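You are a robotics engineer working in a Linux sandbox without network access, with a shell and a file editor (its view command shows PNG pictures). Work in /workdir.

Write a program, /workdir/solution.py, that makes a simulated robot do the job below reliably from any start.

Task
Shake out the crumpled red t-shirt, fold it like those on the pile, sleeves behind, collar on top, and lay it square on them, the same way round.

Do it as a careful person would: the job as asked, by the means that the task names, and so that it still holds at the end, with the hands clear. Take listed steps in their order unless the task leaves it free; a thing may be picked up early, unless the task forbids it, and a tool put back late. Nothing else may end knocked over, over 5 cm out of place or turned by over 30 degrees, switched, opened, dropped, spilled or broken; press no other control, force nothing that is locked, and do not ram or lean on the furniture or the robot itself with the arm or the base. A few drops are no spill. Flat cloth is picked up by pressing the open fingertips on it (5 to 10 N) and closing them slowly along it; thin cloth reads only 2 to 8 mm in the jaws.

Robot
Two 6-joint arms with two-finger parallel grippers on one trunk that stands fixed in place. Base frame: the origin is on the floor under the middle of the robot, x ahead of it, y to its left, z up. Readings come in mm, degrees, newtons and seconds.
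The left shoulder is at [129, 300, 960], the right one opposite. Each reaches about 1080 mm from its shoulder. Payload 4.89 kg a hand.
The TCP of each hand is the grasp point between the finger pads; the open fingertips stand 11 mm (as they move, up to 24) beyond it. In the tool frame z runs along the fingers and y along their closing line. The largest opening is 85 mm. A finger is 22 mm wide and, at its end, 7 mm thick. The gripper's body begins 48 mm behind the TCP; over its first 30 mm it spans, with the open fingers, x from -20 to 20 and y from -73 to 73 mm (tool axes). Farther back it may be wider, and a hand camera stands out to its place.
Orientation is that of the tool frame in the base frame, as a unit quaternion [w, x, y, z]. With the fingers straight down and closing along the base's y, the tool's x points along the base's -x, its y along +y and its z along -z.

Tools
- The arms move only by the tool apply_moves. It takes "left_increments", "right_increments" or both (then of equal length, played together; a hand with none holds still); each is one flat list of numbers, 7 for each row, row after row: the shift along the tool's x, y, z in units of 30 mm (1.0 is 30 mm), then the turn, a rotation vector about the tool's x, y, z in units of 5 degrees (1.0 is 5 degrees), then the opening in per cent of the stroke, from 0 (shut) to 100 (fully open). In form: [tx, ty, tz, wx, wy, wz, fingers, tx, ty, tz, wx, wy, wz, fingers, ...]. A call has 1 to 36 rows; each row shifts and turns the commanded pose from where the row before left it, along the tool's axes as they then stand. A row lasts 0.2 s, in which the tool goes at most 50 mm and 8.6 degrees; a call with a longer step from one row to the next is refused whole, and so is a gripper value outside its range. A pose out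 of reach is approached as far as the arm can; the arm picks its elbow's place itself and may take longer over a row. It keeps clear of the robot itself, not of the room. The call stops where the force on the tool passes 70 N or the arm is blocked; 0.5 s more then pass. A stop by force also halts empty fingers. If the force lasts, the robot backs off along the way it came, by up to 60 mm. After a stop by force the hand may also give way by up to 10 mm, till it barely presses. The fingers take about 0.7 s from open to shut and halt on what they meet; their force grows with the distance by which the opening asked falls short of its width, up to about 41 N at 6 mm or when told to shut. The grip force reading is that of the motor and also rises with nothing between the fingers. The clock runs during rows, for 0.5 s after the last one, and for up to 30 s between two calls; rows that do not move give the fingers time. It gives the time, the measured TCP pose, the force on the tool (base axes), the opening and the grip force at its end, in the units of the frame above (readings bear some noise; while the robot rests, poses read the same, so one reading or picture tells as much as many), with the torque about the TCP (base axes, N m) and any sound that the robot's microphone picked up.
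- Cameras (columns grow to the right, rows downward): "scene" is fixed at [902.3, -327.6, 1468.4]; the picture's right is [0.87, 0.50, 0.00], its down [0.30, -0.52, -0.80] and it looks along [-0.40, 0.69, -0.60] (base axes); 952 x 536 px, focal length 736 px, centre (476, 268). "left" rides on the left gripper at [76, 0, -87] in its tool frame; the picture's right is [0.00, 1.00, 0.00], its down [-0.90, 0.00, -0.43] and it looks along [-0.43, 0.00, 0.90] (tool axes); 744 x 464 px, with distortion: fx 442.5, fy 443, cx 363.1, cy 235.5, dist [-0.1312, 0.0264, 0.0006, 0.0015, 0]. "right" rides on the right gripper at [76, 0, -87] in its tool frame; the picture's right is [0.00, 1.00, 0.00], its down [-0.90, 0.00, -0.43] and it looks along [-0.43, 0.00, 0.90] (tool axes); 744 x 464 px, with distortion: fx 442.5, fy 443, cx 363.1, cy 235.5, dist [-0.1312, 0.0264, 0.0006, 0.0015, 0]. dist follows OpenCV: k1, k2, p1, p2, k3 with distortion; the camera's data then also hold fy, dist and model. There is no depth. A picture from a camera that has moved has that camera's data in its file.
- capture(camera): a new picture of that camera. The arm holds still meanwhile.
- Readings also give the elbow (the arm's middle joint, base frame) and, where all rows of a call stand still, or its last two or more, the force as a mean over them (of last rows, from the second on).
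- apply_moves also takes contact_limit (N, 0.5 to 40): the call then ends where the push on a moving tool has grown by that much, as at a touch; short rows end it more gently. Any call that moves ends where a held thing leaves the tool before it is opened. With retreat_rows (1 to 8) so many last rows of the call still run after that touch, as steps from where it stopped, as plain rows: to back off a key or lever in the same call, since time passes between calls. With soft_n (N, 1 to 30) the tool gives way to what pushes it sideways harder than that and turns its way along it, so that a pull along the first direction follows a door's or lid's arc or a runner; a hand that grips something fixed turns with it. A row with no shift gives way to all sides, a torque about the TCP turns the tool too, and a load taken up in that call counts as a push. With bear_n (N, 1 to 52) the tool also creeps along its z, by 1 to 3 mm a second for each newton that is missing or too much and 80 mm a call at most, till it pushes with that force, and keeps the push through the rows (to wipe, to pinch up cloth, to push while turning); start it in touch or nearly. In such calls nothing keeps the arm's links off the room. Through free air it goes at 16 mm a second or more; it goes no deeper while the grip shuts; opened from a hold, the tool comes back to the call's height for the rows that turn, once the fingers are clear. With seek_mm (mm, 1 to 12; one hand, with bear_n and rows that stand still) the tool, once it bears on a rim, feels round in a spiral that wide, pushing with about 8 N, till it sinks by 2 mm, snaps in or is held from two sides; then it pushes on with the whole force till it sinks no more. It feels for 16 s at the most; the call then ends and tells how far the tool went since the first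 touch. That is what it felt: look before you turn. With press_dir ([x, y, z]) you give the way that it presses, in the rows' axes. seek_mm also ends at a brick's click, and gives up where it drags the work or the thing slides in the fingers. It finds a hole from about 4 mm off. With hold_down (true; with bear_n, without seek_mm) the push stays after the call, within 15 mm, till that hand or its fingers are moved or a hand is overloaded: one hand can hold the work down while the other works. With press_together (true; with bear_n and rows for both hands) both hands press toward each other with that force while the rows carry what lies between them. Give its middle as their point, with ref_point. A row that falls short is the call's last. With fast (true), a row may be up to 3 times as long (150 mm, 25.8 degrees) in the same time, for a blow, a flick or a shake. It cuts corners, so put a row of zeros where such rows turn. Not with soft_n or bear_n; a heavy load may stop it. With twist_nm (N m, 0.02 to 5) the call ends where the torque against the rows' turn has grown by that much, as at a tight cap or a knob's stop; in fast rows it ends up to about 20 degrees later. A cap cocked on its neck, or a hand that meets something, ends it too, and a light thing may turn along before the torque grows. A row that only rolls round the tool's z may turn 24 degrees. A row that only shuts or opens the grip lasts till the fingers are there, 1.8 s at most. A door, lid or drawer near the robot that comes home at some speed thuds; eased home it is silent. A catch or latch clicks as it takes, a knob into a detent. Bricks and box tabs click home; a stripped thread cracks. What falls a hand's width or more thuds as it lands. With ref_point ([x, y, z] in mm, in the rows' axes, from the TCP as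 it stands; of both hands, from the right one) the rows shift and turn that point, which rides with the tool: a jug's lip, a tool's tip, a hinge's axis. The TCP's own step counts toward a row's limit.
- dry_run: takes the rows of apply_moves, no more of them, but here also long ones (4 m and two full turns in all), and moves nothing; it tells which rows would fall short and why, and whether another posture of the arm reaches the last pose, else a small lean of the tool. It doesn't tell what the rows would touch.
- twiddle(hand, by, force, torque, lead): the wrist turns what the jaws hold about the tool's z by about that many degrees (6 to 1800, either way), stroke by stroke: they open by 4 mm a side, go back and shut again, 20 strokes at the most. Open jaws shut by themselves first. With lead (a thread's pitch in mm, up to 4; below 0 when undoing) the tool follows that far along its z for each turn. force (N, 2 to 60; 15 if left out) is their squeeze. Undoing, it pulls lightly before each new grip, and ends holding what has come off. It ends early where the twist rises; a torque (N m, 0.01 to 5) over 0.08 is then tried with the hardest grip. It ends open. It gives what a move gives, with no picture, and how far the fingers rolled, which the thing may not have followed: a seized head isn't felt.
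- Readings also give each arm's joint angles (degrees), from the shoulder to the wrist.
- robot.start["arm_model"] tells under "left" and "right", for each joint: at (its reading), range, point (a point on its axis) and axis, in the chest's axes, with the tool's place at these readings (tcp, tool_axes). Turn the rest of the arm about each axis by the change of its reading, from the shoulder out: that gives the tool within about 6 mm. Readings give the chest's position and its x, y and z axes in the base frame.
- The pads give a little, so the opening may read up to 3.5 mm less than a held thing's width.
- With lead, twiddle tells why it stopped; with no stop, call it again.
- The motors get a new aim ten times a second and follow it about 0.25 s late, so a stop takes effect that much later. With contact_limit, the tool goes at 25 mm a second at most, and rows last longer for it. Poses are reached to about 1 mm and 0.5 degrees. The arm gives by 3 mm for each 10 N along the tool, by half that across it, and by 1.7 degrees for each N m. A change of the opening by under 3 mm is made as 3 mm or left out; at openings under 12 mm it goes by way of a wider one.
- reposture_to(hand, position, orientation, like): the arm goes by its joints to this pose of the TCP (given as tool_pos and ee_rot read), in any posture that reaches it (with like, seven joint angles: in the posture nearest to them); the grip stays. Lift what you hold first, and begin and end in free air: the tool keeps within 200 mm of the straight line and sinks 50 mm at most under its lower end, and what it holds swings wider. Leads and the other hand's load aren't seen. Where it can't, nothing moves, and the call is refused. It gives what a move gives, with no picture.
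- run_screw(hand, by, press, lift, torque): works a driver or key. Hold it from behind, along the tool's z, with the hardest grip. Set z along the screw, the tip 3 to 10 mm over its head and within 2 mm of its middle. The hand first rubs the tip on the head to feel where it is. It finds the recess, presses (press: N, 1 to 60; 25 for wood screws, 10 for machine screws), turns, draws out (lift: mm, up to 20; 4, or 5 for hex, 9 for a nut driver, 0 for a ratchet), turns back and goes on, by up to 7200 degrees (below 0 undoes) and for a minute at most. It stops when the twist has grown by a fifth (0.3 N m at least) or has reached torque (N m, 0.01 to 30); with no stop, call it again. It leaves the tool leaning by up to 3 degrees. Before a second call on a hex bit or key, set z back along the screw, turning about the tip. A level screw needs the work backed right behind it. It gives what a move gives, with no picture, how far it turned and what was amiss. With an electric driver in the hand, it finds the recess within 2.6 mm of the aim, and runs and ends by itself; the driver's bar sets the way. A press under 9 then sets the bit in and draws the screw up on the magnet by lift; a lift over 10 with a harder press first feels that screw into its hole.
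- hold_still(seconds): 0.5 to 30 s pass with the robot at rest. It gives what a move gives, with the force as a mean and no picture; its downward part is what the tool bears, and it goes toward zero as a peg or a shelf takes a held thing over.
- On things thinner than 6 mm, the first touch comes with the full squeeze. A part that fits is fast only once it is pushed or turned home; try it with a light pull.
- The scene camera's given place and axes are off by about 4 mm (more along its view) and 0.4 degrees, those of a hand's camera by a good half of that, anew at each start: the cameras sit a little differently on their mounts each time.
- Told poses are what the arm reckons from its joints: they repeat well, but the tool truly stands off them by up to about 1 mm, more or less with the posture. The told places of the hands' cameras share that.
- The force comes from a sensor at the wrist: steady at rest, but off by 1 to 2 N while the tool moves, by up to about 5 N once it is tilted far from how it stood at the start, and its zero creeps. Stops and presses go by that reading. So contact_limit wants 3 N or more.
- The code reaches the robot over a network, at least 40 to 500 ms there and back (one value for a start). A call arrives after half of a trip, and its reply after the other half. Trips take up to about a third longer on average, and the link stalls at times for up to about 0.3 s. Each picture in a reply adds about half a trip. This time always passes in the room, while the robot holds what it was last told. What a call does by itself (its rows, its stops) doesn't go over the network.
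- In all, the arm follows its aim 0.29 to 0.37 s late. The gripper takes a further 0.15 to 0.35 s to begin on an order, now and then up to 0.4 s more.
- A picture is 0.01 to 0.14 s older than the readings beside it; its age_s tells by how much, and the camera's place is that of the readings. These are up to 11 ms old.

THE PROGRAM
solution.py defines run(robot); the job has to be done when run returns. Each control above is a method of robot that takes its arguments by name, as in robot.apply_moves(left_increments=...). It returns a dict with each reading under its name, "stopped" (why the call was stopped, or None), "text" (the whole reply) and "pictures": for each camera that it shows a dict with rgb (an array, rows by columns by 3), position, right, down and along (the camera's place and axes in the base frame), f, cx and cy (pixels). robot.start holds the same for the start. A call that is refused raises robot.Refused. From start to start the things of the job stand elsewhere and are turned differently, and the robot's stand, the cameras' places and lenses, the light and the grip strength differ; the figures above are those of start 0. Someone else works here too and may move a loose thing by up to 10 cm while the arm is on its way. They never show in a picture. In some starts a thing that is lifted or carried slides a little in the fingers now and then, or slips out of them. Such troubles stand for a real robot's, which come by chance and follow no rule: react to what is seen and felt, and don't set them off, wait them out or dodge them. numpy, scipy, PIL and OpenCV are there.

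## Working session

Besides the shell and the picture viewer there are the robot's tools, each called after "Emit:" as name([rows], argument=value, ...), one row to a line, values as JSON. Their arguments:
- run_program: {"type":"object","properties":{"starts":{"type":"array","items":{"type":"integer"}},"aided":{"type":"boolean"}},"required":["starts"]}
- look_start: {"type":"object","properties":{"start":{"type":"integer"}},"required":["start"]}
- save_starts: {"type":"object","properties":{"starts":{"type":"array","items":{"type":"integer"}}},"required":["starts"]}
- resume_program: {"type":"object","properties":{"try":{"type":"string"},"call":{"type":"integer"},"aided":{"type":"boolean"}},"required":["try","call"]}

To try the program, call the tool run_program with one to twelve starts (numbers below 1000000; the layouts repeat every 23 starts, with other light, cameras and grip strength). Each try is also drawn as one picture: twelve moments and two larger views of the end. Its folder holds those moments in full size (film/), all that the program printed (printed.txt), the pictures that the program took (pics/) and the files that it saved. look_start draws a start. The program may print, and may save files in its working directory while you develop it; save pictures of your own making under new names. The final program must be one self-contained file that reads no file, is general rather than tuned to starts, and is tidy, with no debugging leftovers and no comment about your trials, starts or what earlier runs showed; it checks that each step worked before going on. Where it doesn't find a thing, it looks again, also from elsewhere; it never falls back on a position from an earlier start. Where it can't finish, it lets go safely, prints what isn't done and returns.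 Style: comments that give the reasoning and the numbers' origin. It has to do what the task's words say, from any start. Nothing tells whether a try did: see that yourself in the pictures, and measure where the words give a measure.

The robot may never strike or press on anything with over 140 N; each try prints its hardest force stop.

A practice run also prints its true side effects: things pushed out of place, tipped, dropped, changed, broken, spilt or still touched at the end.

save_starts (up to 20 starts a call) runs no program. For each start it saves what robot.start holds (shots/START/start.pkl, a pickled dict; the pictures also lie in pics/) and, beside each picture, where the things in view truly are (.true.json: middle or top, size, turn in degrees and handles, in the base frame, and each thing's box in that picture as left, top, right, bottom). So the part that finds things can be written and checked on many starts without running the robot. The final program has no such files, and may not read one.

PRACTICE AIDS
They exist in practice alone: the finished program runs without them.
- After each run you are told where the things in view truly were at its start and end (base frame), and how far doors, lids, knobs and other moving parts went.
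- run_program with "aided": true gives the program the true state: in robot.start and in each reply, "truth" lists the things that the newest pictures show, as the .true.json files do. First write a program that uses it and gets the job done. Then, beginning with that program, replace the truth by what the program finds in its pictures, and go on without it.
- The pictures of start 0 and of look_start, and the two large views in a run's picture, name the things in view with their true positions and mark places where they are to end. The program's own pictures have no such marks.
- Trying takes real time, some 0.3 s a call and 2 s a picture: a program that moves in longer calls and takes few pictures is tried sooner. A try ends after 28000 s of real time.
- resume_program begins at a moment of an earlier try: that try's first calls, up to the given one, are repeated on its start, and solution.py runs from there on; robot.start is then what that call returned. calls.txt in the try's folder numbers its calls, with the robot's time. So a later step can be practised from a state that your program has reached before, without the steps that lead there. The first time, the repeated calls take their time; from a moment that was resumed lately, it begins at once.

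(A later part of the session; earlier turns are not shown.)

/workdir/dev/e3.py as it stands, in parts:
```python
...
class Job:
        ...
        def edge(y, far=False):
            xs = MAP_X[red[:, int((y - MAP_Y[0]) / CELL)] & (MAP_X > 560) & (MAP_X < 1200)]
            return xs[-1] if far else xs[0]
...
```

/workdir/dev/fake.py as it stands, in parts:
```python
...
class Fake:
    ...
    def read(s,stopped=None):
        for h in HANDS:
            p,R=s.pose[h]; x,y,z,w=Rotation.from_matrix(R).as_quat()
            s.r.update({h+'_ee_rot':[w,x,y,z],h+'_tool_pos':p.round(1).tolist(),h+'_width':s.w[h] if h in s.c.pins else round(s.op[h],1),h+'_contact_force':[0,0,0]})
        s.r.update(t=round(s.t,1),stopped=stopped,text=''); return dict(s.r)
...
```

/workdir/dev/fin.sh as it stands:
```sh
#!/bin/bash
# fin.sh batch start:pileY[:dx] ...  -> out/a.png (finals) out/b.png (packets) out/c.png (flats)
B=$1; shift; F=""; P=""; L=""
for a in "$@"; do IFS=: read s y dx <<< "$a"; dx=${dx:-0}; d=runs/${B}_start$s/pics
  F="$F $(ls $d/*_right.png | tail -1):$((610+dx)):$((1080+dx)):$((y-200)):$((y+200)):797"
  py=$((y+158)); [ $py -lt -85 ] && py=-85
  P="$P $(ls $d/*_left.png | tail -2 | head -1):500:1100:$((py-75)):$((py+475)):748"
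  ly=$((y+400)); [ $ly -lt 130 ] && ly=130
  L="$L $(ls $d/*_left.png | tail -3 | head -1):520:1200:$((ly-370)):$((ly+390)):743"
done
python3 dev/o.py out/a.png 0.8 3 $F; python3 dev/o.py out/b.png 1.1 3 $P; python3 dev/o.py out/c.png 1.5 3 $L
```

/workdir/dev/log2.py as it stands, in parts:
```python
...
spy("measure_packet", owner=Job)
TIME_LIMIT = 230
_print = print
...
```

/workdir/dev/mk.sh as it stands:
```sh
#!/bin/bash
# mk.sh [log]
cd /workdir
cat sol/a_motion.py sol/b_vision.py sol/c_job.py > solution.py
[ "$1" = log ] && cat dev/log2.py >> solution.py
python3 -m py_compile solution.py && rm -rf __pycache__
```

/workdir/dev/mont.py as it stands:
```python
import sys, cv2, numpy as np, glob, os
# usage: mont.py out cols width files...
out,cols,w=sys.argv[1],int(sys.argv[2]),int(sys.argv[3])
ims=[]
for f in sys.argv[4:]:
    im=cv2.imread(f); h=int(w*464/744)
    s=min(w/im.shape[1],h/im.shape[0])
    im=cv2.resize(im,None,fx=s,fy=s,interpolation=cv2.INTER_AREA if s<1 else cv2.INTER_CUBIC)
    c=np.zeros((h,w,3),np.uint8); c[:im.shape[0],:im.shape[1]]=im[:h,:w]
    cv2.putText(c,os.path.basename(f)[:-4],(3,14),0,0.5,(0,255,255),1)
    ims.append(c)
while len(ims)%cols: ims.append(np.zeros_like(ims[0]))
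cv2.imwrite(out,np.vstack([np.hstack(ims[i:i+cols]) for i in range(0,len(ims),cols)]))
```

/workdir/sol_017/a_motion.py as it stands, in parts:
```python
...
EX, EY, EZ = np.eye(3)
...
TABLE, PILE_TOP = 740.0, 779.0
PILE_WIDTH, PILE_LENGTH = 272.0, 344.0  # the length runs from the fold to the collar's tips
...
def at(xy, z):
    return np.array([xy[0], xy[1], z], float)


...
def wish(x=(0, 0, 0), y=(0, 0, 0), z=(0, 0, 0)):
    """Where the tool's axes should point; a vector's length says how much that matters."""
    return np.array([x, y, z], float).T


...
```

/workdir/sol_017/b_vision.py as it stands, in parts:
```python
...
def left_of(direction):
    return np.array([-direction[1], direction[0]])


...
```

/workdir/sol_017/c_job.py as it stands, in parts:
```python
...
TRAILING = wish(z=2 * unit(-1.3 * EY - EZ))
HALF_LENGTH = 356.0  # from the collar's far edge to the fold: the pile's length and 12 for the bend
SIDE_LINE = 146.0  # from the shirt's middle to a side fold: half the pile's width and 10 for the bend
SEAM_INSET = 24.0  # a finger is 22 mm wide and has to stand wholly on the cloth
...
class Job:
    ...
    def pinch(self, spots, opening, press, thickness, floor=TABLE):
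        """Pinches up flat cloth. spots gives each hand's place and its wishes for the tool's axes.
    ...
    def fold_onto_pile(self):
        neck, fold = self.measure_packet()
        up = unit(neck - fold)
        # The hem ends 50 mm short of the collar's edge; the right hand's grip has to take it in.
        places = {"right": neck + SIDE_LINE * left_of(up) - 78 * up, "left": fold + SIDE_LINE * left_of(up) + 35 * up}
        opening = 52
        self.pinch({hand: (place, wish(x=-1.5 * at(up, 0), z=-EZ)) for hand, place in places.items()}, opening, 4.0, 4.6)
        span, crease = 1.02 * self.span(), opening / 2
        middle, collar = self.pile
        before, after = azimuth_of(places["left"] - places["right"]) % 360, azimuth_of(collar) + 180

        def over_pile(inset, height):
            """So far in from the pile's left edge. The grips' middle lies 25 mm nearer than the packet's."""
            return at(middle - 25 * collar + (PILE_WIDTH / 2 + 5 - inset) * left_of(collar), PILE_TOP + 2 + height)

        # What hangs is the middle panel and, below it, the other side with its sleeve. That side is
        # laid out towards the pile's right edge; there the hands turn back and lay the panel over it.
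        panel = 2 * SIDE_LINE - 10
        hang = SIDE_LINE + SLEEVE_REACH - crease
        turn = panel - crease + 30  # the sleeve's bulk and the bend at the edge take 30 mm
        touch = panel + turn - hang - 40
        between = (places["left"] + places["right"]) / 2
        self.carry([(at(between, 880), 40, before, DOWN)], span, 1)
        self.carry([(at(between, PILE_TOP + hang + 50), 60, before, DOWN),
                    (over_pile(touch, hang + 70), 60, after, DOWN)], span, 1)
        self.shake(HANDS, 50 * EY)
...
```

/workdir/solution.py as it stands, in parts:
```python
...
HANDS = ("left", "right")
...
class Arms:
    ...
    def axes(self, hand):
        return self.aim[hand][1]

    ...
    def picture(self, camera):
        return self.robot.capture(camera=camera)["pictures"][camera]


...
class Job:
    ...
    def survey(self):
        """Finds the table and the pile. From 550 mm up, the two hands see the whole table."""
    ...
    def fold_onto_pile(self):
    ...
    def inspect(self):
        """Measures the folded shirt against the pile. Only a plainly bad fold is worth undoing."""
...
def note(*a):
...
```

View /workdir/out/b.png

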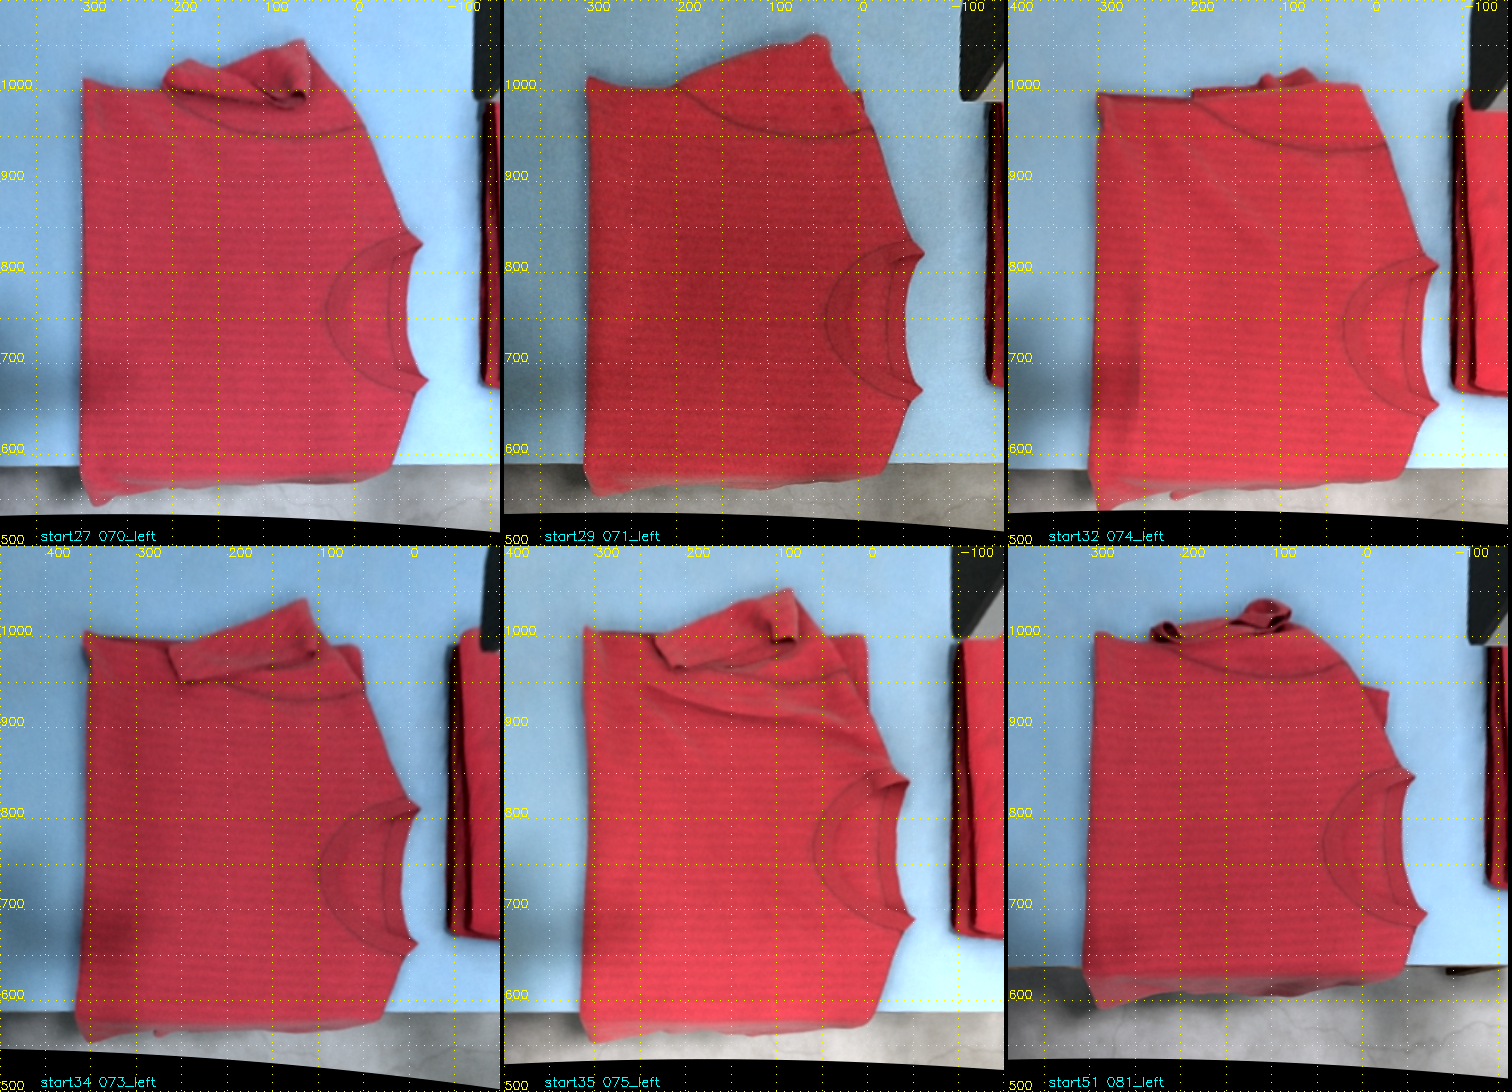

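```bash
cd /workdir; python3 - <<'E'
import re
p='sol/c_job.py'; s=open(p).read()
def rep(a,b):
    global s
    assert s.count(a)==1,(a,s.count(a)); s=s.replace(a,b)
rep('''HALF_LENGTH = 356.0  # from the collar's far edge to the fold: the pile's length and 12 for the bend
SIDE_LINE = 146.0  # from the shirt's middle to a side fold: half the pile's width and 10 for the bend''',
'''HALF_LENGTH = 347.0  # from the collar's far edge to the fold, as on the pile; the bend takes 8 of it
SIDE_LINE = 143.0  # from the shirt's middle to a side fold: half the pile's width and 7 for the bend''')
rep('''        # The hem ends 50 mm short of the collar's edge; the right hand's grip has to take it in.
        places = {"right": neck + SIDE_LINE * left_of(up) - 78 * up, "left": fold + SIDE_LINE * left_of(up) + 35 * up}
        opening = 52
        self.pinch({hand: (place, wish(x=-1.5 * at(up, 0), z=-EZ)) for hand, place in places.items()}, opening, 4.0, 4.6)
        span, crease = 1.02 * self.span(), opening / 2
        middle, collar = self.pile
''','''        # What lies beyond the right hand's grip flares out, so that grip is as near the shoulder as lets
        # it take in the hem, which is hidden below. Both halves together measure 644 mm.
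        back = max(58, 2 * np.linalg.norm(neck - fold) - 644 + 30)
        places = {"right": neck + SIDE_LINE * left_of(up) - back * up, "left": fold + SIDE_LINE * left_of(up) + 35 * up}
        opening = 58
        # All four layers, doubled, read 6 to 8 mm.
        self.pinch({hand: (place, wish(x=-1.5 * at(up, 0), z=-EZ)) for hand, place in places.items()}, opening, 4.5, 5.0)
        span, crease = 1.02 * self.span(), opening / 2
        middle, collar = self.pile
''')
rep('''            """So far in from the pile's left edge. The grips' middle lies 25 mm nearer than the packet's."""
            return at(middle - 25 * collar + (PILE_WIDTH / 2 + 5 - inset) * left_of(collar), PILE_TOP + 2 + height)
''','''            """The place of the grips' middle, so far in from the pile's left edge."""
            return at(middle - (back - 35) / 2 * collar + (PILE_WIDTH / 2 + 4 - inset) * left_of(collar),
                      PILE_TOP + 2 + height)
''')
rep('panel = 2 * SIDE_LINE - 10','panel = PILE_WIDTH - 3')
open(p,'w').write(s)
E
sed -i 's/^TIME_LIMIT = 230/TIME_LIMIT = 340/' dev/log2.py; cat dev/ff.sh; dev/mk.sh log; time dev/ff.sh "20 7 5" 2>&1 | tail -20
```

```text
#!/bin/bash
# usage: ff.sh "starts" options...
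S=$1; shift
echo $S | tr ' ' '\n' | xargs -P2 -I{} sh -c "OPENBLAS_NUM_THREADS=1 python3 dev/fake.py {} $* > out/f{}.txt 2>&1"
for s in $S; do echo "== $s"; cat out/f$s.txt | head -40; grep "FAULT\|Error" out/f$s/log.txt | sort | uniq -c | head; done
== 20
Not done: the folded shirt lies 35 mm off the pile.
start 20: t=124 real=38 x [-170.  172.] y [-133.  175.] neck [170.  37.  12.]
== 7
Not done: the folded shirt lies 56 mm off the pile.
start 7: t=120 real=37 x [-146.  171.] y [-127.  195.] neck [163.  44.  12.]
== 5
The shirt lies folded on the pile.
start 5: t=121 real=36 x [-171.  172.] y [-125.  153.] neck [169.  27.  12.]
real	1m13.738s
user	1m49.991s
sys	0m0.937s
```

Emit:
run_program(starts=[36,38,39,40,41,42])

```text
start 36: the program ran to its end; ended at 169 s after 65 calls; force stops 0; side effects: none; picture: runs/018_start36/film.png
truly, at the start (base frame, mm): red t-shirt middle [740.0, 361.0, 774.0], its own corners (two of the hem, then the upper outer ends) [[840.0, 253.0, 742.0], [867.0, 421.0, 742.0], [750.0, 341.0, 777.0], [673.0, 261.0, 790.0]], the middle of its top edge [755.0, 414.0, 802.0], 16% lying open
truly, at the end (base frame, mm): red t-shirt middle [840.0, -177.0, 794.0], its own corners (two of the hem, then the upper outer ends) [[996.0, -146.0, 781.0], [982.0, -200.0, 784.0], [891.0, -104.0, 780.0], [875.0, -218.0, 788.0]], the middle of its top edge [1017.0, -184.0, 781.0], 27% lying open
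The shirt lies folded on the pile.

start 38: the program ran to its end; ended at 159 s after 65 calls; force stops 0; side effects: none; picture: runs/018_start38/film.png
truly, at the start (base frame, mm): red t-shirt middle [790.0, 128.0, 774.0], its own corners (two of the hem, then the upper outer ends) [[907.0, 37.0, 742.0], [906.0, 207.0, 742.0], [803.0, 110.0, 777.0], [740.0, 19.0, 790.0]], the middle of its top edge [797.0, 183.0, 802.0], 15% lying open; folded red t-shirt middle [851.0, -333.0, 769.0], turned -89.0 degrees
truly, at the end (base frame, mm): red t-shirt middle [830.0, -328.0, 795.0], its own corners (two of the hem, then the upper outer ends) [[961.0, -299.0, 781.0], [950.0, -359.0, 781.0], [887.0, -273.0, 780.0], [882.0, -331.0, 801.0]], the middle of its top edge [1013.0, -330.0, 781.0], 27% lying open
The shirt lies folded on the pile.

start 39: the program ran to its end; ended at 164 s after 65 calls; force stops 0; side effects: none; picture: runs/018_start39/film.png
truly, at the start (base frame, mm): red t-shirt middle [777.0, 234.0, 774.0], its own corners (two of the hem, then the upper outer ends) [[856.0, 109.0, 742.0], [912.0, 270.0, 742.0], [783.0, 213.0, 777.0], [693.0, 148.0, 789.0]], the middle of its top edge [802.0, 284.0, 802.0], 15% lying open; folded red t-shirt middle [851.0, -233.0, 769.0], turned -89.0 degrees; folded red t-shirt middle [857.0, -228.0, 749.0], turned -91.0 degrees
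truly, at the end (base frame, mm): red t-shirt middle [832.0, -230.0, 792.0], its own corners (two of the hem, then the upper outer ends) [[972.0, -192.0, 781.0], [977.0, -277.0, 781.0], [891.0, -168.0, 780.0], [878.0, -257.0, 790.0]], the middle of its top edge [1006.0, -226.0, 781.0], 28% lying open
The shirt lies folded on the pile.

start 40: the program ran to its end; ended at 183 s after 69 calls; force stops 0; side effects: none; picture: runs/018_start40/film.png
truly, at the start (base frame, mm): red t-shirt middle [764.0, 123.0, 774.0], its own corners (two of the hem, then the upper outer ends) [[884.0, 37.0, 742.0], [876.0, 206.0, 742.0], [778.0, 105.0, 777.0], [719.0, 11.0, 789.0]], the middle of its top edge [769.0, 178.0, 802.0], 15% lying open
truly, at the end (base frame, mm): red t-shirt middle [830.0, -331.0, 793.0], its own corners (two of the hem, then the upper outer ends) [[993.0, -268.0, 781.0], [961.0, -359.0, 781.0], [884.0, -269.0, 780.0], [876.0, -353.0, 787.0]], the middle of its top edge [1006.0, -333.0, 781.0], 28% lying open
The shirt lies folded on the pile.

start 41: the program ran to its end; ended at 159 s after 70 calls; force stops 0; side effects: none; picture: runs/018_start41/film.png
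truly, at the start (base frame, mm): red t-shirt middle [762.0, 312.0, 774.0], its own corners (two of the hem, then the upper outer ends) [[850.0, 193.0, 742.0], [894.0, 357.0, 742.0], [770.0, 291.0, 777.0], [685.0, 220.0, 790.0]], the middle of its top edge [783.0, 363.0, 802.0], 15% lying open
truly, at the end (base frame, mm): red t-shirt middle [835.0, -230.0, 792.0], its own corners (two of the hem, then the upper outer ends) [[992.0, -189.0, 781.0], [1001.0, -266.0, 781.0], [875.0, -149.0, 780.0], [882.0, -253.0, 787.0]], the middle of its top edge [1013.0, -246.0, 788.0], 27% lying open
The shirt lies folded on the pile.

start 42: the program ran to its end; ended at 189 s after 69 calls; force stops 0; side effects: none; picture: runs/018_start42/film.png
truly, at the start (base frame, mm): red t-shirt middle [779.0, 316.0, 774.0], its own corners (two of the hem, then the upper outer ends) [[881.0, 208.0, 742.0], [906.0, 376.0, 742.0], [790.0, 296.0, 777.0], [714.0, 215.0, 789.0]], the middle of its top edge [795.0, 369.0, 802.0], 15% lying open; folded red t-shirt middle [851.0, -233.0, 769.0], turned -89.0 degrees; folded red t-shirt middle [857.0, -228.0, 749.0], turned -91.0 degrees
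truly, at the end (base frame, mm): red t-shirt middle [832.0, -234.0, 792.0], its own corners (two of the hem, then the upper outer ends) [[973.0, -145.0, 781.0], [939.0, -215.0, 789.0], [917.0, -173.0, 780.0], [869.0, -264.0, 788.0]], the middle of its top edge [1027.0, -224.0, 781.0], 29% lying open
The shirt lies folded on the pile.
```

```bash
cd /workdir; cp -r sol sol_018; dev/fin.sh 018 36:-183 38:-333 39:-233 40:-333 41:-233 42:-233; for s in 36 38 39 40 41 42; do s=018_start$s; echo == $s; grep "measure_packet (" runs/$s/log.txt; grep "fold_onto_pile/\(pinch\|carry\|shake\)" runs/$s/log.txt | grep -v "stopped in" | awk '{printf "%s L %s R %s | ", substr($5,16), $8, $12} END {print ""}'; grep "PRINT\|FAULT" runs/$s/log.txt; done
```

```text
== 018_start36
     measure_packet ([745,19] [759,357])
pinch L 58.4 R 58.4 | pinch L 8.0 R 7.1 | carry L 7.1 R 6.4 | carry L 7.1 R 6.0 | shake L 7.1 R 6.0 | carry L 6.9 R 4.8 | carry L 6.9 R 4.8 | 
PRINT The shirt lies folded on the pile.
== 018_start38
     measure_packet ([752,-56] [761,288])
pinch L 58.5 R 57.9 | pinch L 7.2 R 6.0 | carry L 7.2 R 5.1 | carry L 6.0 R 4.8 | shake L 6.0 R 4.8 | carry L 5.1 R 4.8 | carry L 5.1 R 4.8 | 
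PRINT The shirt lies folded on the pile.
== 018_start39
     measure_packet ([755,-47] [763,298])
pinch L 57.9 R 58.2 | pinch L 6.4 R 6.1 | carry L 5.1 R 6.1 | carry L 4.8 R 5.8 | shake L 4.8 R 5.8 | carry L 4.8 R 4.8 | carry L 4.8 R 4.5 | 
PRINT The shirt lies folded on the pile.
== 018_start40
     measure_packet ([757,-53] [763,288])
pinch L 58.3 R 58.3 | pinch L 6.5 R 6.7 | carry L 6.0 R 6.0 | carry L 4.8 R 5.3 | shake L 4.8 R 5.3 | carry L 4.8 R 5.3 | carry L 4.8 R 4.8 | 
PRINT The shirt lies folded on the pile.
== 018_start41
     measure_packet ([751,-29] [767,302])
pinch L 58.3 R 58.3 | pinch L 58.3 R 58.3 | pinch L 6.7 R 5.3 | carry L 6.7 R 4.8 | carry L 6.0 R 4.8 | shake L 6.0 R 4.8 | carry L 6.0 R 4.3 | carry L 6.0 R 4.3 | 
PRINT The shirt lies folded on the pile.
== 018_start42
     measure_packet ([768,-52] [771,297])
pinch L 58.0 R 58.4 | pinch L 6.0 R 6.0 | carry L 5.2 R 6.0 | carry L 4.8 R 5.6 | shake L 4.8 R 5.6 | carry L 4.8 R 5.2 | carry L 4.8 R 5.2 | 
PRINT The shirt lies folded on the pile.
```

View /workdir/out/a.png

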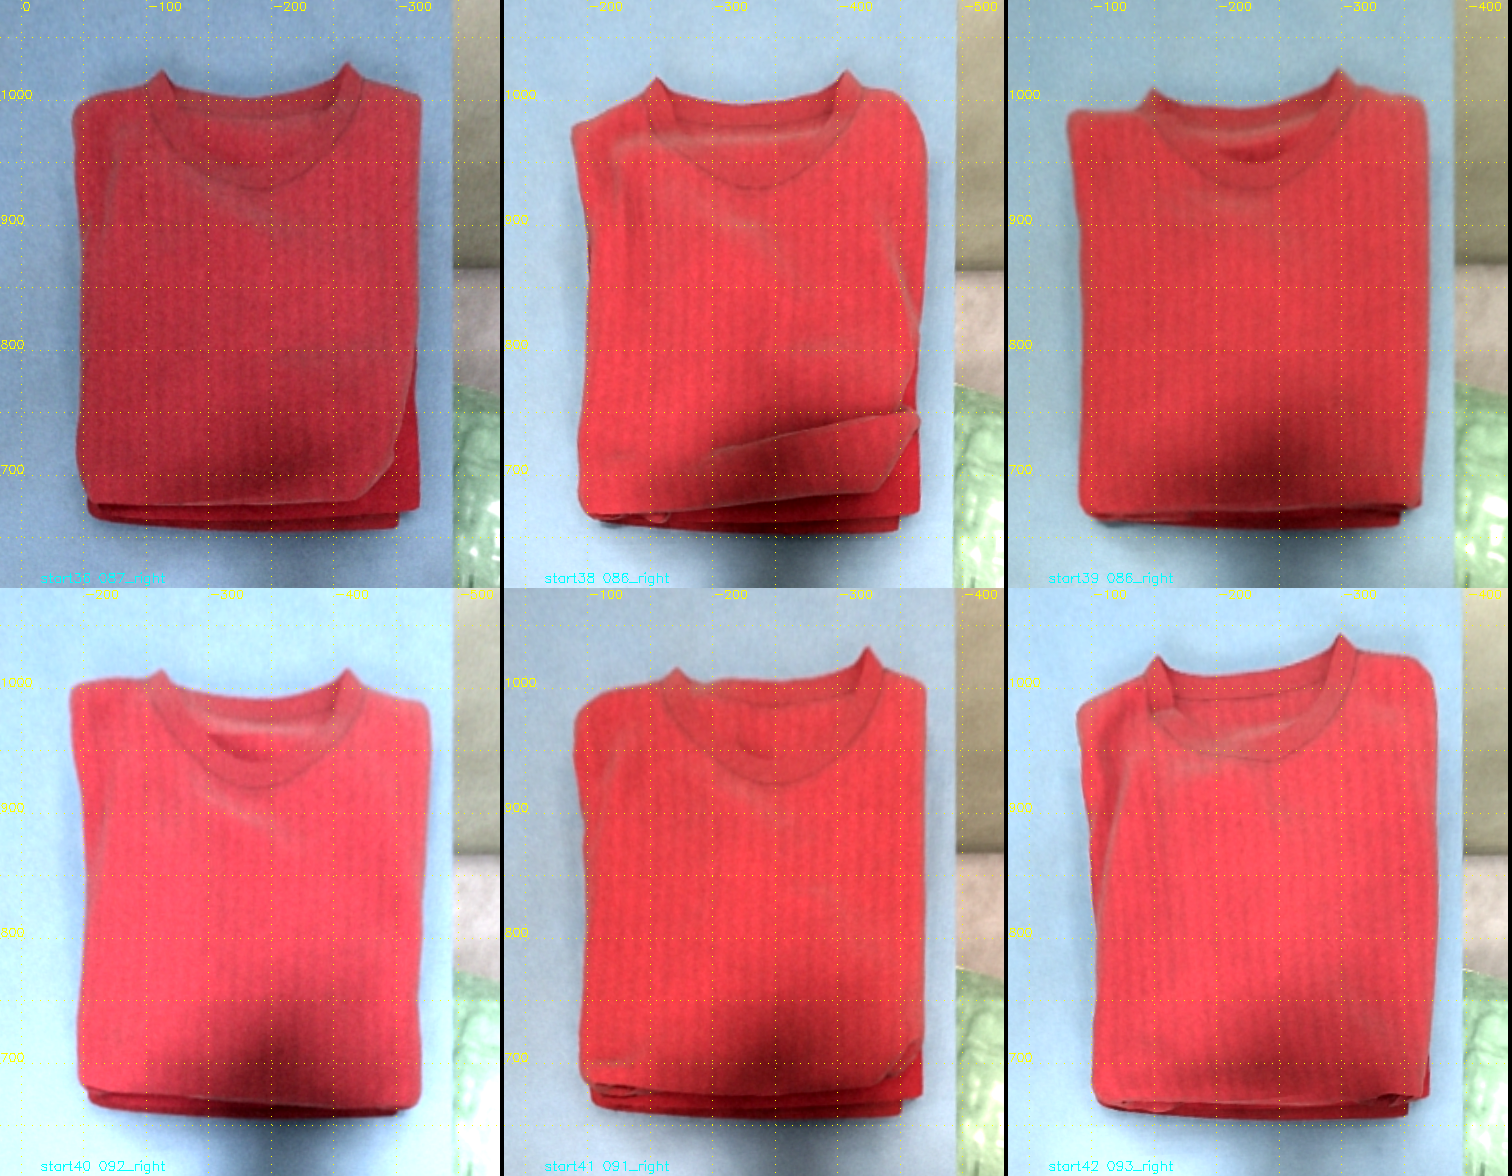

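View /workdir/out/b.png

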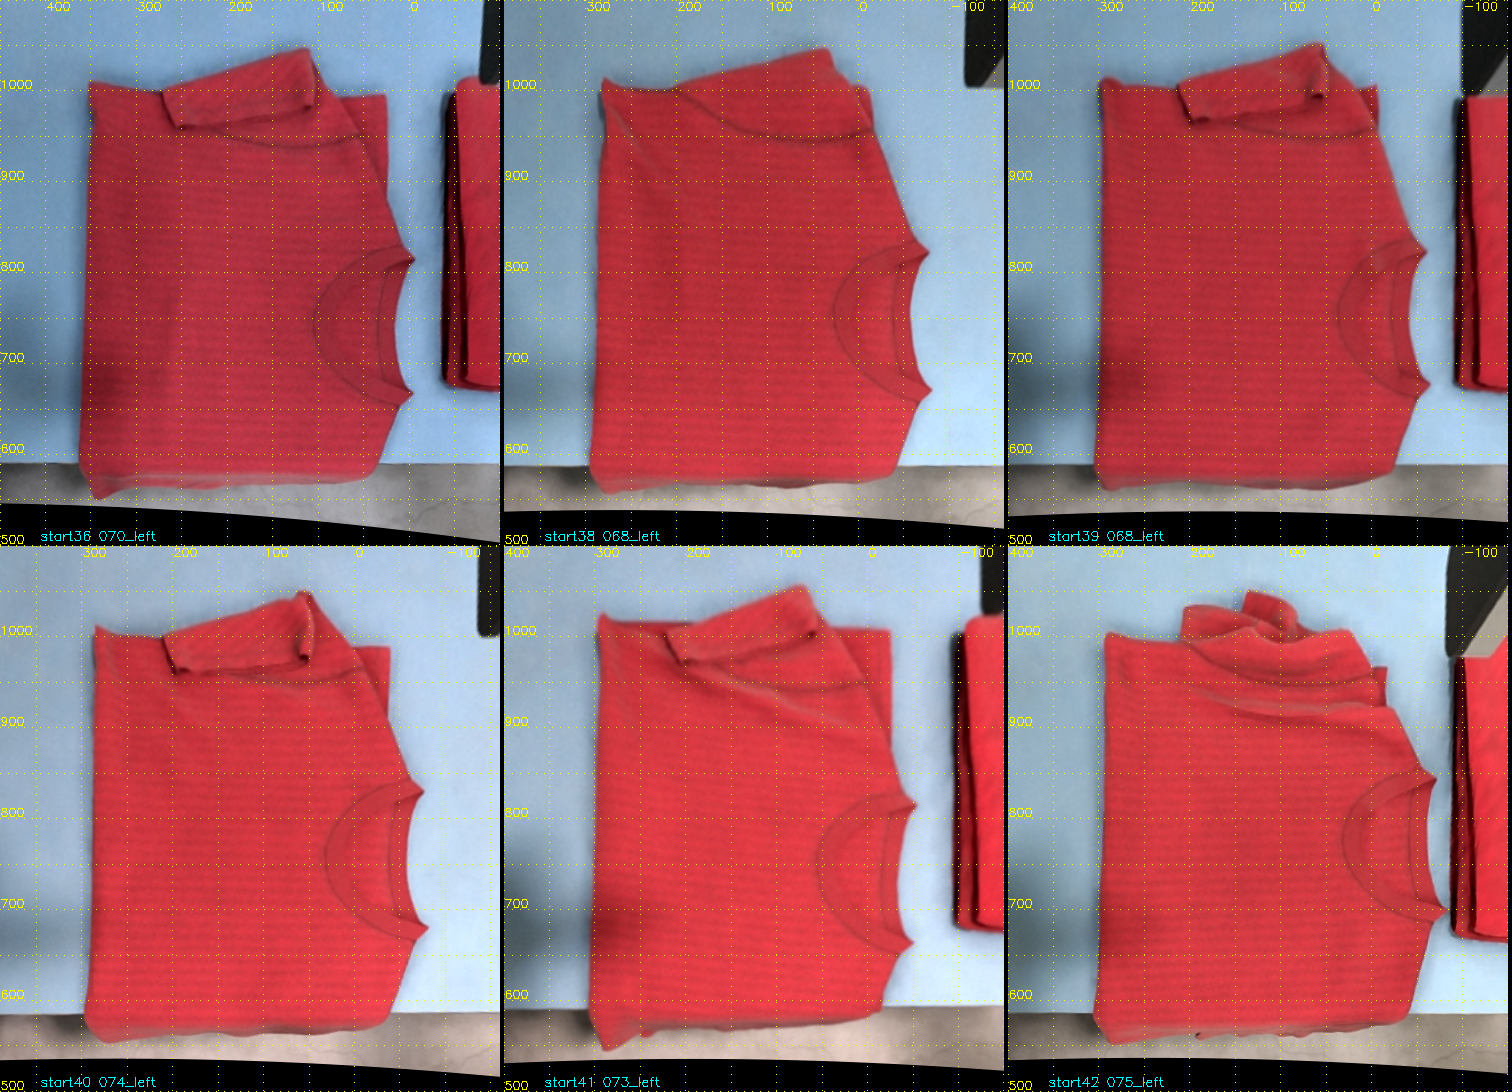

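View /workdir/runs/018_start38/film.png

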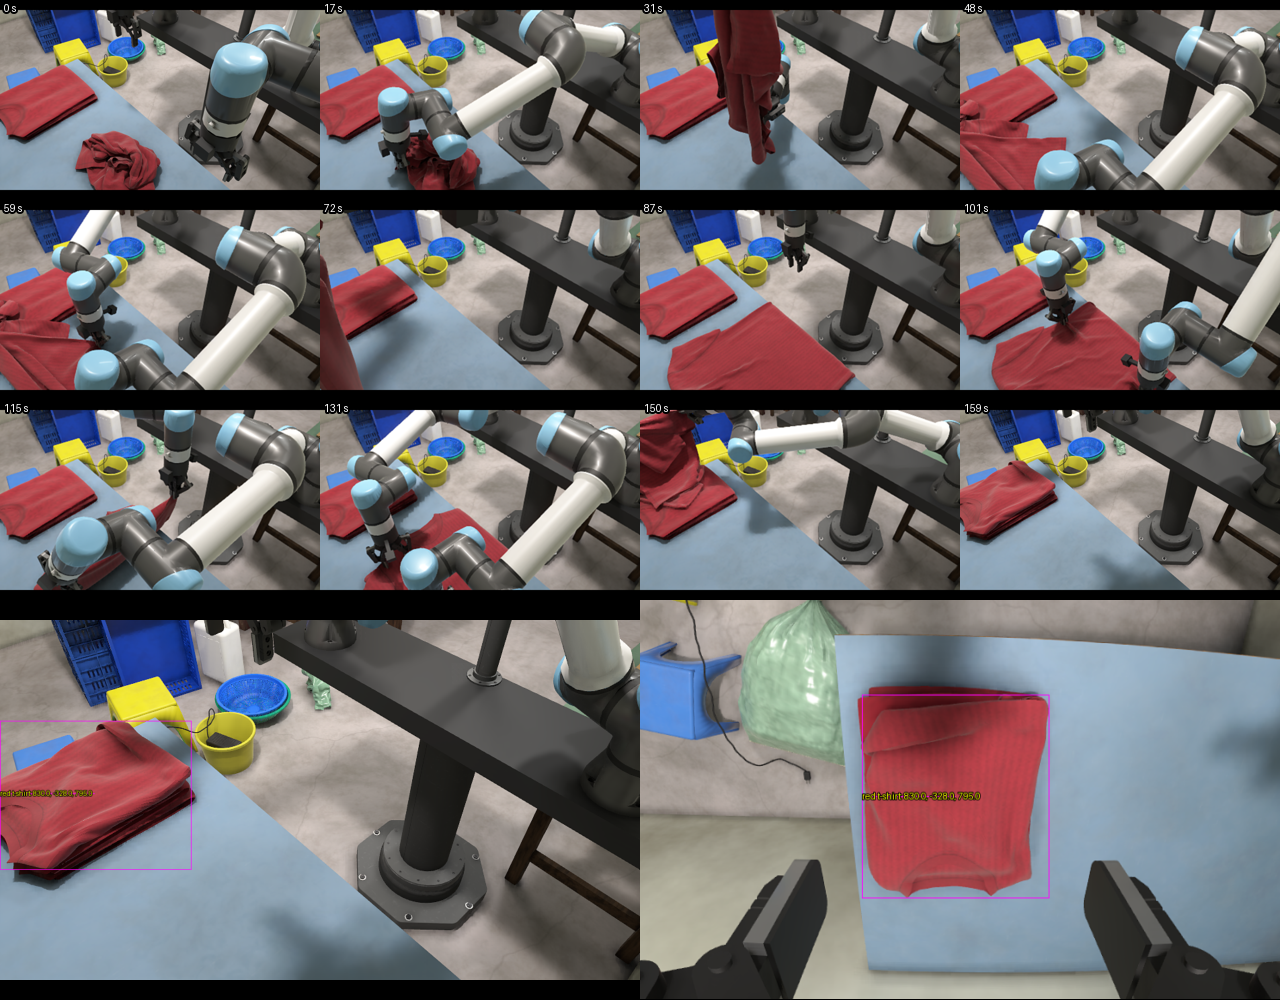

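```bash
cd /workdir; for s in 36 38 39 40 41 42; do ls runs/018_start$s/film | tr '\n' ' '; echo; grep "fold_onto_pile/\(carry\|shake\|let\)" runs/018_start$s/log.txt | cut -c1-140; done; python3 dev/mont.py out/m.png 2 952 runs/018_start38/film/10_*.png runs/018_start38/film/11_*.png runs/018_start38/pics/085_left.png runs/018_start38/pics/086_right.png
```

```text
00_0s.png 01_13s.png 02_29s.png 03_46s.png 04_60s.png 05_73s.png 06_88s.png 07_100s.png 08_117s.png 09_140s.png 10_160s.png 11_169s.png 
[57 t=148.7 r=1445 n=4] fold_onto_pile/carry L [901,318,902] 7.1 [-0,-2,-2] R [884,68,902] 6.4 [60,40,-60] 
[58 t=153.3 r=1512 n=16] fold_onto_pile/carry L [696,-66,1342] 7.1 [3,-3,-0] R [936,-90,1331] 6.0 [-4,-1,-0] 
[59 t=156.1 r=1549 n=8] fold_onto_pile/shake L [696,-66,1342] 7.1 [3,-3,0] R [936,-91,1332] 6.0 [-4,-2,-0] 
[60 t=160.2 r=1614 n=12] fold_onto_pile/carry L [700,-293,1081] 6.9 [-1,-4,1] R [944,-313,1082] 4.8 [10,-80,10] 
[61 t=163.7 r=1661 n=12] fold_onto_pile/carry L [702,-49,822] 6.9 [-2,-6,2] R [942,-58,827] 4.8 [-2,-2,0] 
[62 t=165.9 r=1687 n=5] fold_onto_pile/let_go L [695,-3,892] 30.0 [-4,-5,2] R [918,-40,905] 29.5 [70,-90,-20] 
00_0s.png 01_17s.png 02_31s.png 03_48s.png 04_59s.png 05_72s.png 06_87s.png 07_101s.png 08_115s.png 09_131s.png 10_150s.png 11_159s.png 
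[57 t=139.4 r=1398 n=4] fold_onto_pile/carry L [904,251,903] 7.2 [-0,-0,-1] R [888,10,903] 5.1 [-60,-10,-80] 
[58 t=144.1 r=1474 n=18] fold_onto_pile/carry L [696,-203,1336] 6.0 [3,1,-1] R [927,-235,1337] 4.8 [-3,-1,-1] 
[59 t=146.4 r=1509 n=8] fold_onto_pile/shake L [696,-202,1336] 6.0 [3,1,-1] R [926,-234,1337] 4.8 [-3,-1,0] 
[60 t=150.4 r=1568 n=12] fold_onto_pile/carry L [691,-430,1067] 5.1 [1,1,-1] R [933,-458,1082] 4.8 [-80,10,-90] 
[61 t=153.7 r=1621 n=12] fold_onto_pile/carry L [700,-194,818] 5.1 [90,40,20] R [935,-204,828] 4.8 [-1,-1,-0] 
[62 t=156.4 r=1643 n=5] fold_onto_pile/let_go L [700,-142,881] 30.0 [20,30,-20] R [921,-179,906] 29.7 [20,-60,0] 
00_0s.png 01_15s.png 02_33s.png 03_50s.png 04_64s.png 05_76s.png 06_90s.png 07_108s.png 08_121s.png 09_136s.png 10_155s.png 11_164s.png 
[57 t=144.6 r=1444 n=4] fold_onto_pile/carry L [905,263,903] 5.1 [1,-1,-0] R [894,19,904] 6.1 [-2,1,-1] 
[58 t=148.8 r=1515 n=16] fold_onto_pile/carry L [698,-105,1339] 4.8 [5,-0,-0] R [927,-132,1335] 5.8 [-6,2,-1] 
[59 t=151.1 r=1549 n=8] fold_onto_pile/shake L [698,-105,1338] 4.8 [4,-1,0] R [927,-132,1335] 5.8 [-5,1,-1] 
[60 t=155.0 r=1605 n=12] fold_onto_pile/carry L [703,-331,1076] 4.8 [3,-0,1] R [938,-353,1085] 4.8 [-3,1,-0] 
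[61 t=158.4 r=1654 n=12] fold_onto_pile/carry L [702,-94,822] 4.8 [2,-1,1] R [935,-100,829] 4.5 [-2,0,1] 
[62 t=160.2 r=1672 n=5] fold_onto_pile/let_go L [696,-48,892] 29.4 [1,-0,1] R [918,-75,908] 29.4 [-90,10,40] 
00_0s.png 01_16s.png 02_33s.png 03_51s.png 04_63s.png 05_78s.png 06_91s.png 07_106s.png 08_122s.png 09_150s.png 10_173s.png 11_183s.png 
[61 t=160.6 r=1572 n=4] fold_onto_pile/carry L [905,252,903] 6.0 [0,-1,-1] R [892,8,903] 6.0 [80,90,-70] 
[62 t=165.9 r=1641 n=18] fold_onto_pile/carry L [697,-205,1336] 4.8 [4,1,-0] R [935,-242,1330] 5.3 [1,0,-2] 
[63 t=168.4 r=1669 n=8] fold_onto_pile/shake L [697,-205,1336] 4.8 [4,1,-0] R [935,-241,1330] 5.3 [1,0,-2] 
[64 t=172.7 r=1716 n=12] fold_onto_pile/carry L [697,-430,1069] 4.8 [3,1,-0] R [941,-458,1084] 5.3 [-30,20,-70] 
[65 t=177.5 r=1775 n=12] fold_onto_pile/carry L [706,-193,819] 4.8 [2,1,-0] R [942,-206,829] 4.8 [0,-2,1] 
[66 t=180.3 r=1797 n=5] fold_onto_pile/let_go L [705,-141,882] 30.0 [1,2,-1] R [928,-179,907] 29.5 [1,-1,0] 
00_0s.png 01_11s.png 02_27s.png 03_44s.png 04_57s.png 05_70s.png 06_84s.png 07_98s.png 08_111s.png 09_127s.png 10_145s.png 11_159s.png 
[62 t=140.7 r=1401 n=4] fold_onto_pile/carry L [908,261,902] 6.7 [0,-1,-1] R [888,18,902] 4.8 [-50,90,10] 
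[63 t=144.7 r=1476 n=16] fold_onto_pile/carry L [705,-107,1339] 6.0 [4,1,-1] R [939,-137,1334] 4.8 [-3,0,2] 
[64 t=147.0 r=1513 n=8] fold_onto_pile/shake L [705,-107,1338] 6.0 [5,1,-2] R [940,-137,1333] 4.8 [-3,0,2] 
[65 t=150.3 r=1569 n=12] fold_onto_pile/carry L [706,-334,1075] 6.0 [2,1,-1] R [947,-363,1081] 4.3 [-1,0,1] 
[66 t=154.3 r=1635 n=12] fold_onto_pile/carry L [709,-96,821] 6.0 [2,-0,-0] R [948,-110,828] 4.3 [-2,-1,1] 
[67 t=155.9 r=1652 n=5] fold_onto_pile/let_go L [704,-50,890] 30.0 [50,30,-40] R [933,-96,907] 30.5 [-2,-1,-0] 
00_0s.png 01_18s.png 02_40s.png 03_51s.png 04_64s.png 05_79s.png 06_100s.png 07_111s.png 08_132s.png 09_148s.png 10_175s.png 11_189s.png 
[61 t=167.4 r=1669 n=4] fold_onto_pile/carry L [913,263,902] 5.2 [-1,-1,-1] R [904,24,903] 6.0 [-20,70,50] 
[62 t=172.0 r=1723 n=16] fold_onto_pile/carry L [696,-110,1339] 4.8 [4,0,-0] R [920,-138,1335] 5.6 [-4,2,1] 
[63 t=174.8 r=1758 n=8] fold_onto_pile/shake L [697,-110,1339] 4.8 [4,-0,-2] R [921,-137,1335] 5.6 [-4,1,2] 
[64 t=178.3 r=1802 n=12] fold_onto_pile/carry L [698,-336,1076] 4.8 [3,1,-1] R [930,-360,1084] 5.2 [-2,0,0] 
[65 t=183.0 r=1866 n=12] fold_onto_pile/carry L [699,-100,822] 4.8 [3,-1,-0] R [928,-106,828] 5.2 [-1,-1,1] 
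[66 t=185.2 r=1892 n=5] fold_onto_pile/let_go L [694,-54,892] 30.0 [1,-1,0] R [911,-81,907] 30.0 [1,-1,1] 
```

View /workdir/out/m.png

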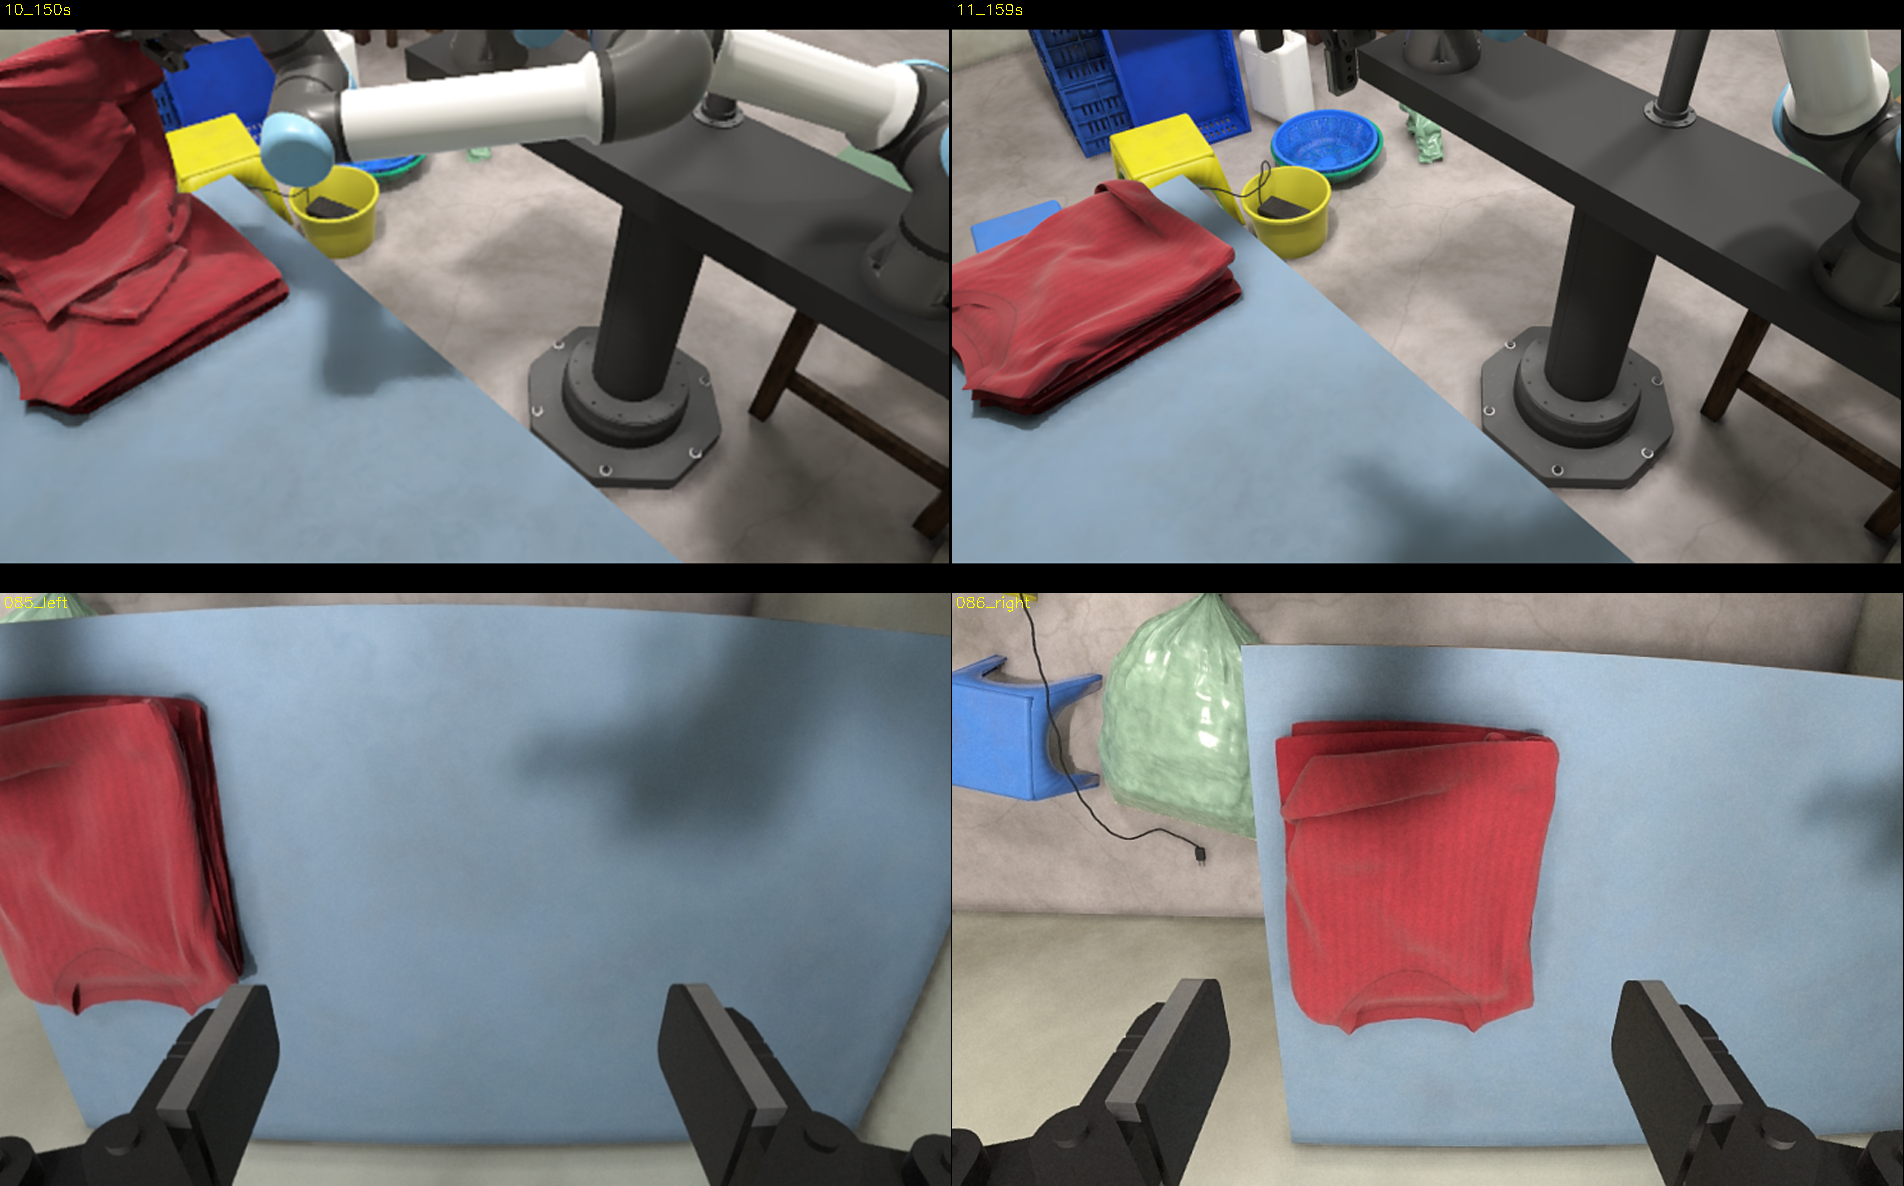

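```bash
cd /workdir; for s in 38 36 41; do grep "fold_in_half/let_go" runs/018_start$s/log.txt | cut -c1-120; done; sed -n '47,53p' runs/018_start38/calls.txt | cut -c1-150
cat > dev/resume.py <<'E'


# ---- development: begin at the last fold, with pictures on the way
SNAP = True
def snap(self, name):
    if SNAP:
        note("SNAP", name, *[v for h in HANDS for v in (h, "x", self.arms.axes(h)[:, 0], "z", self.arms.axes(h)[:, 2])])
        for camera in ("scene", "left"): self.arms.picture(camera)
_carry, _shake = Job.carry, Job.shake
def carry(self, *a, **k):
    _carry(self, *a, **k); snap(self, "carry")
def shake(self, *a, **k):
    _shake(self, *a, **k); snap(self, "shake")
Job.carry, Job.shake = carry, shake
def work(self):
    self.survey()
    self.packet = np.array([765, max(self.pile[0][1] + PILE_WIDTH / 2 + 22, -85) + 45])
    self.fold_onto_pile()
    self.inspect()
Job.work = work
E
dev/mk.sh log; cat dev/resume.py >> solution.py
```

```text
[49 t=120.2 r=1169 n=5] fold_in_half/let_go L [979,326,853] 30.3 [-70,0,-10] R [555,262,862] 30.3 [0,-70,-70] 
[49 t=128.4 r=1229 n=5] fold_in_half/let_go L [973,395,844] 30.4 [-4,-5,2] R [565,310,861] 30.0 [10,70,10] 
[53 t=123.6 r=1243 n=5] fold_in_half/let_go L [977,347,846] 30.5 [0,1,-0] R [556,271,864] 29.5 [20,-10,0] 
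47 115.2 s apply_moves
48 118.4 s apply_moves
49 120.2 s apply_moves
50 122.6 s apply_moves
51 122.7 s capture
52 122.8 s capture
53 126.3 s apply_moves
```

Emit:
resume_program(try="018_start38", call=49)

```text
start 38: the program ran to its end; ended at 164 s after 29 calls; force stops 0; side effects: none; picture: runs/019_start38/film.png
truly, at the start (base frame, mm): red t-shirt middle [790.0, 128.0, 774.0], its own corners (two of the hem, then the upper outer ends) [[907.0, 37.0, 742.0], [906.0, 207.0, 742.0], [803.0, 110.0, 777.0], [740.0, 19.0, 790.0]], the middle of its top edge [797.0, 183.0, 802.0], 15% lying open; folded red t-shirt middle [851.0, -333.0, 769.0], turned -89.0 degrees
truly, at the end (base frame, mm): red t-shirt middle [829.0, -328.0, 795.0], its own corners (two of the hem, then the upper outer ends) [[954.0, -307.0, 785.0], [957.0, -342.0, 784.0], [885.0, -263.0, 780.0], [873.0, -351.0, 793.0]], the middle of its top edge [1012.0, -332.0, 781.0], 27% lying open
The shirt lies folded on the pile.
```

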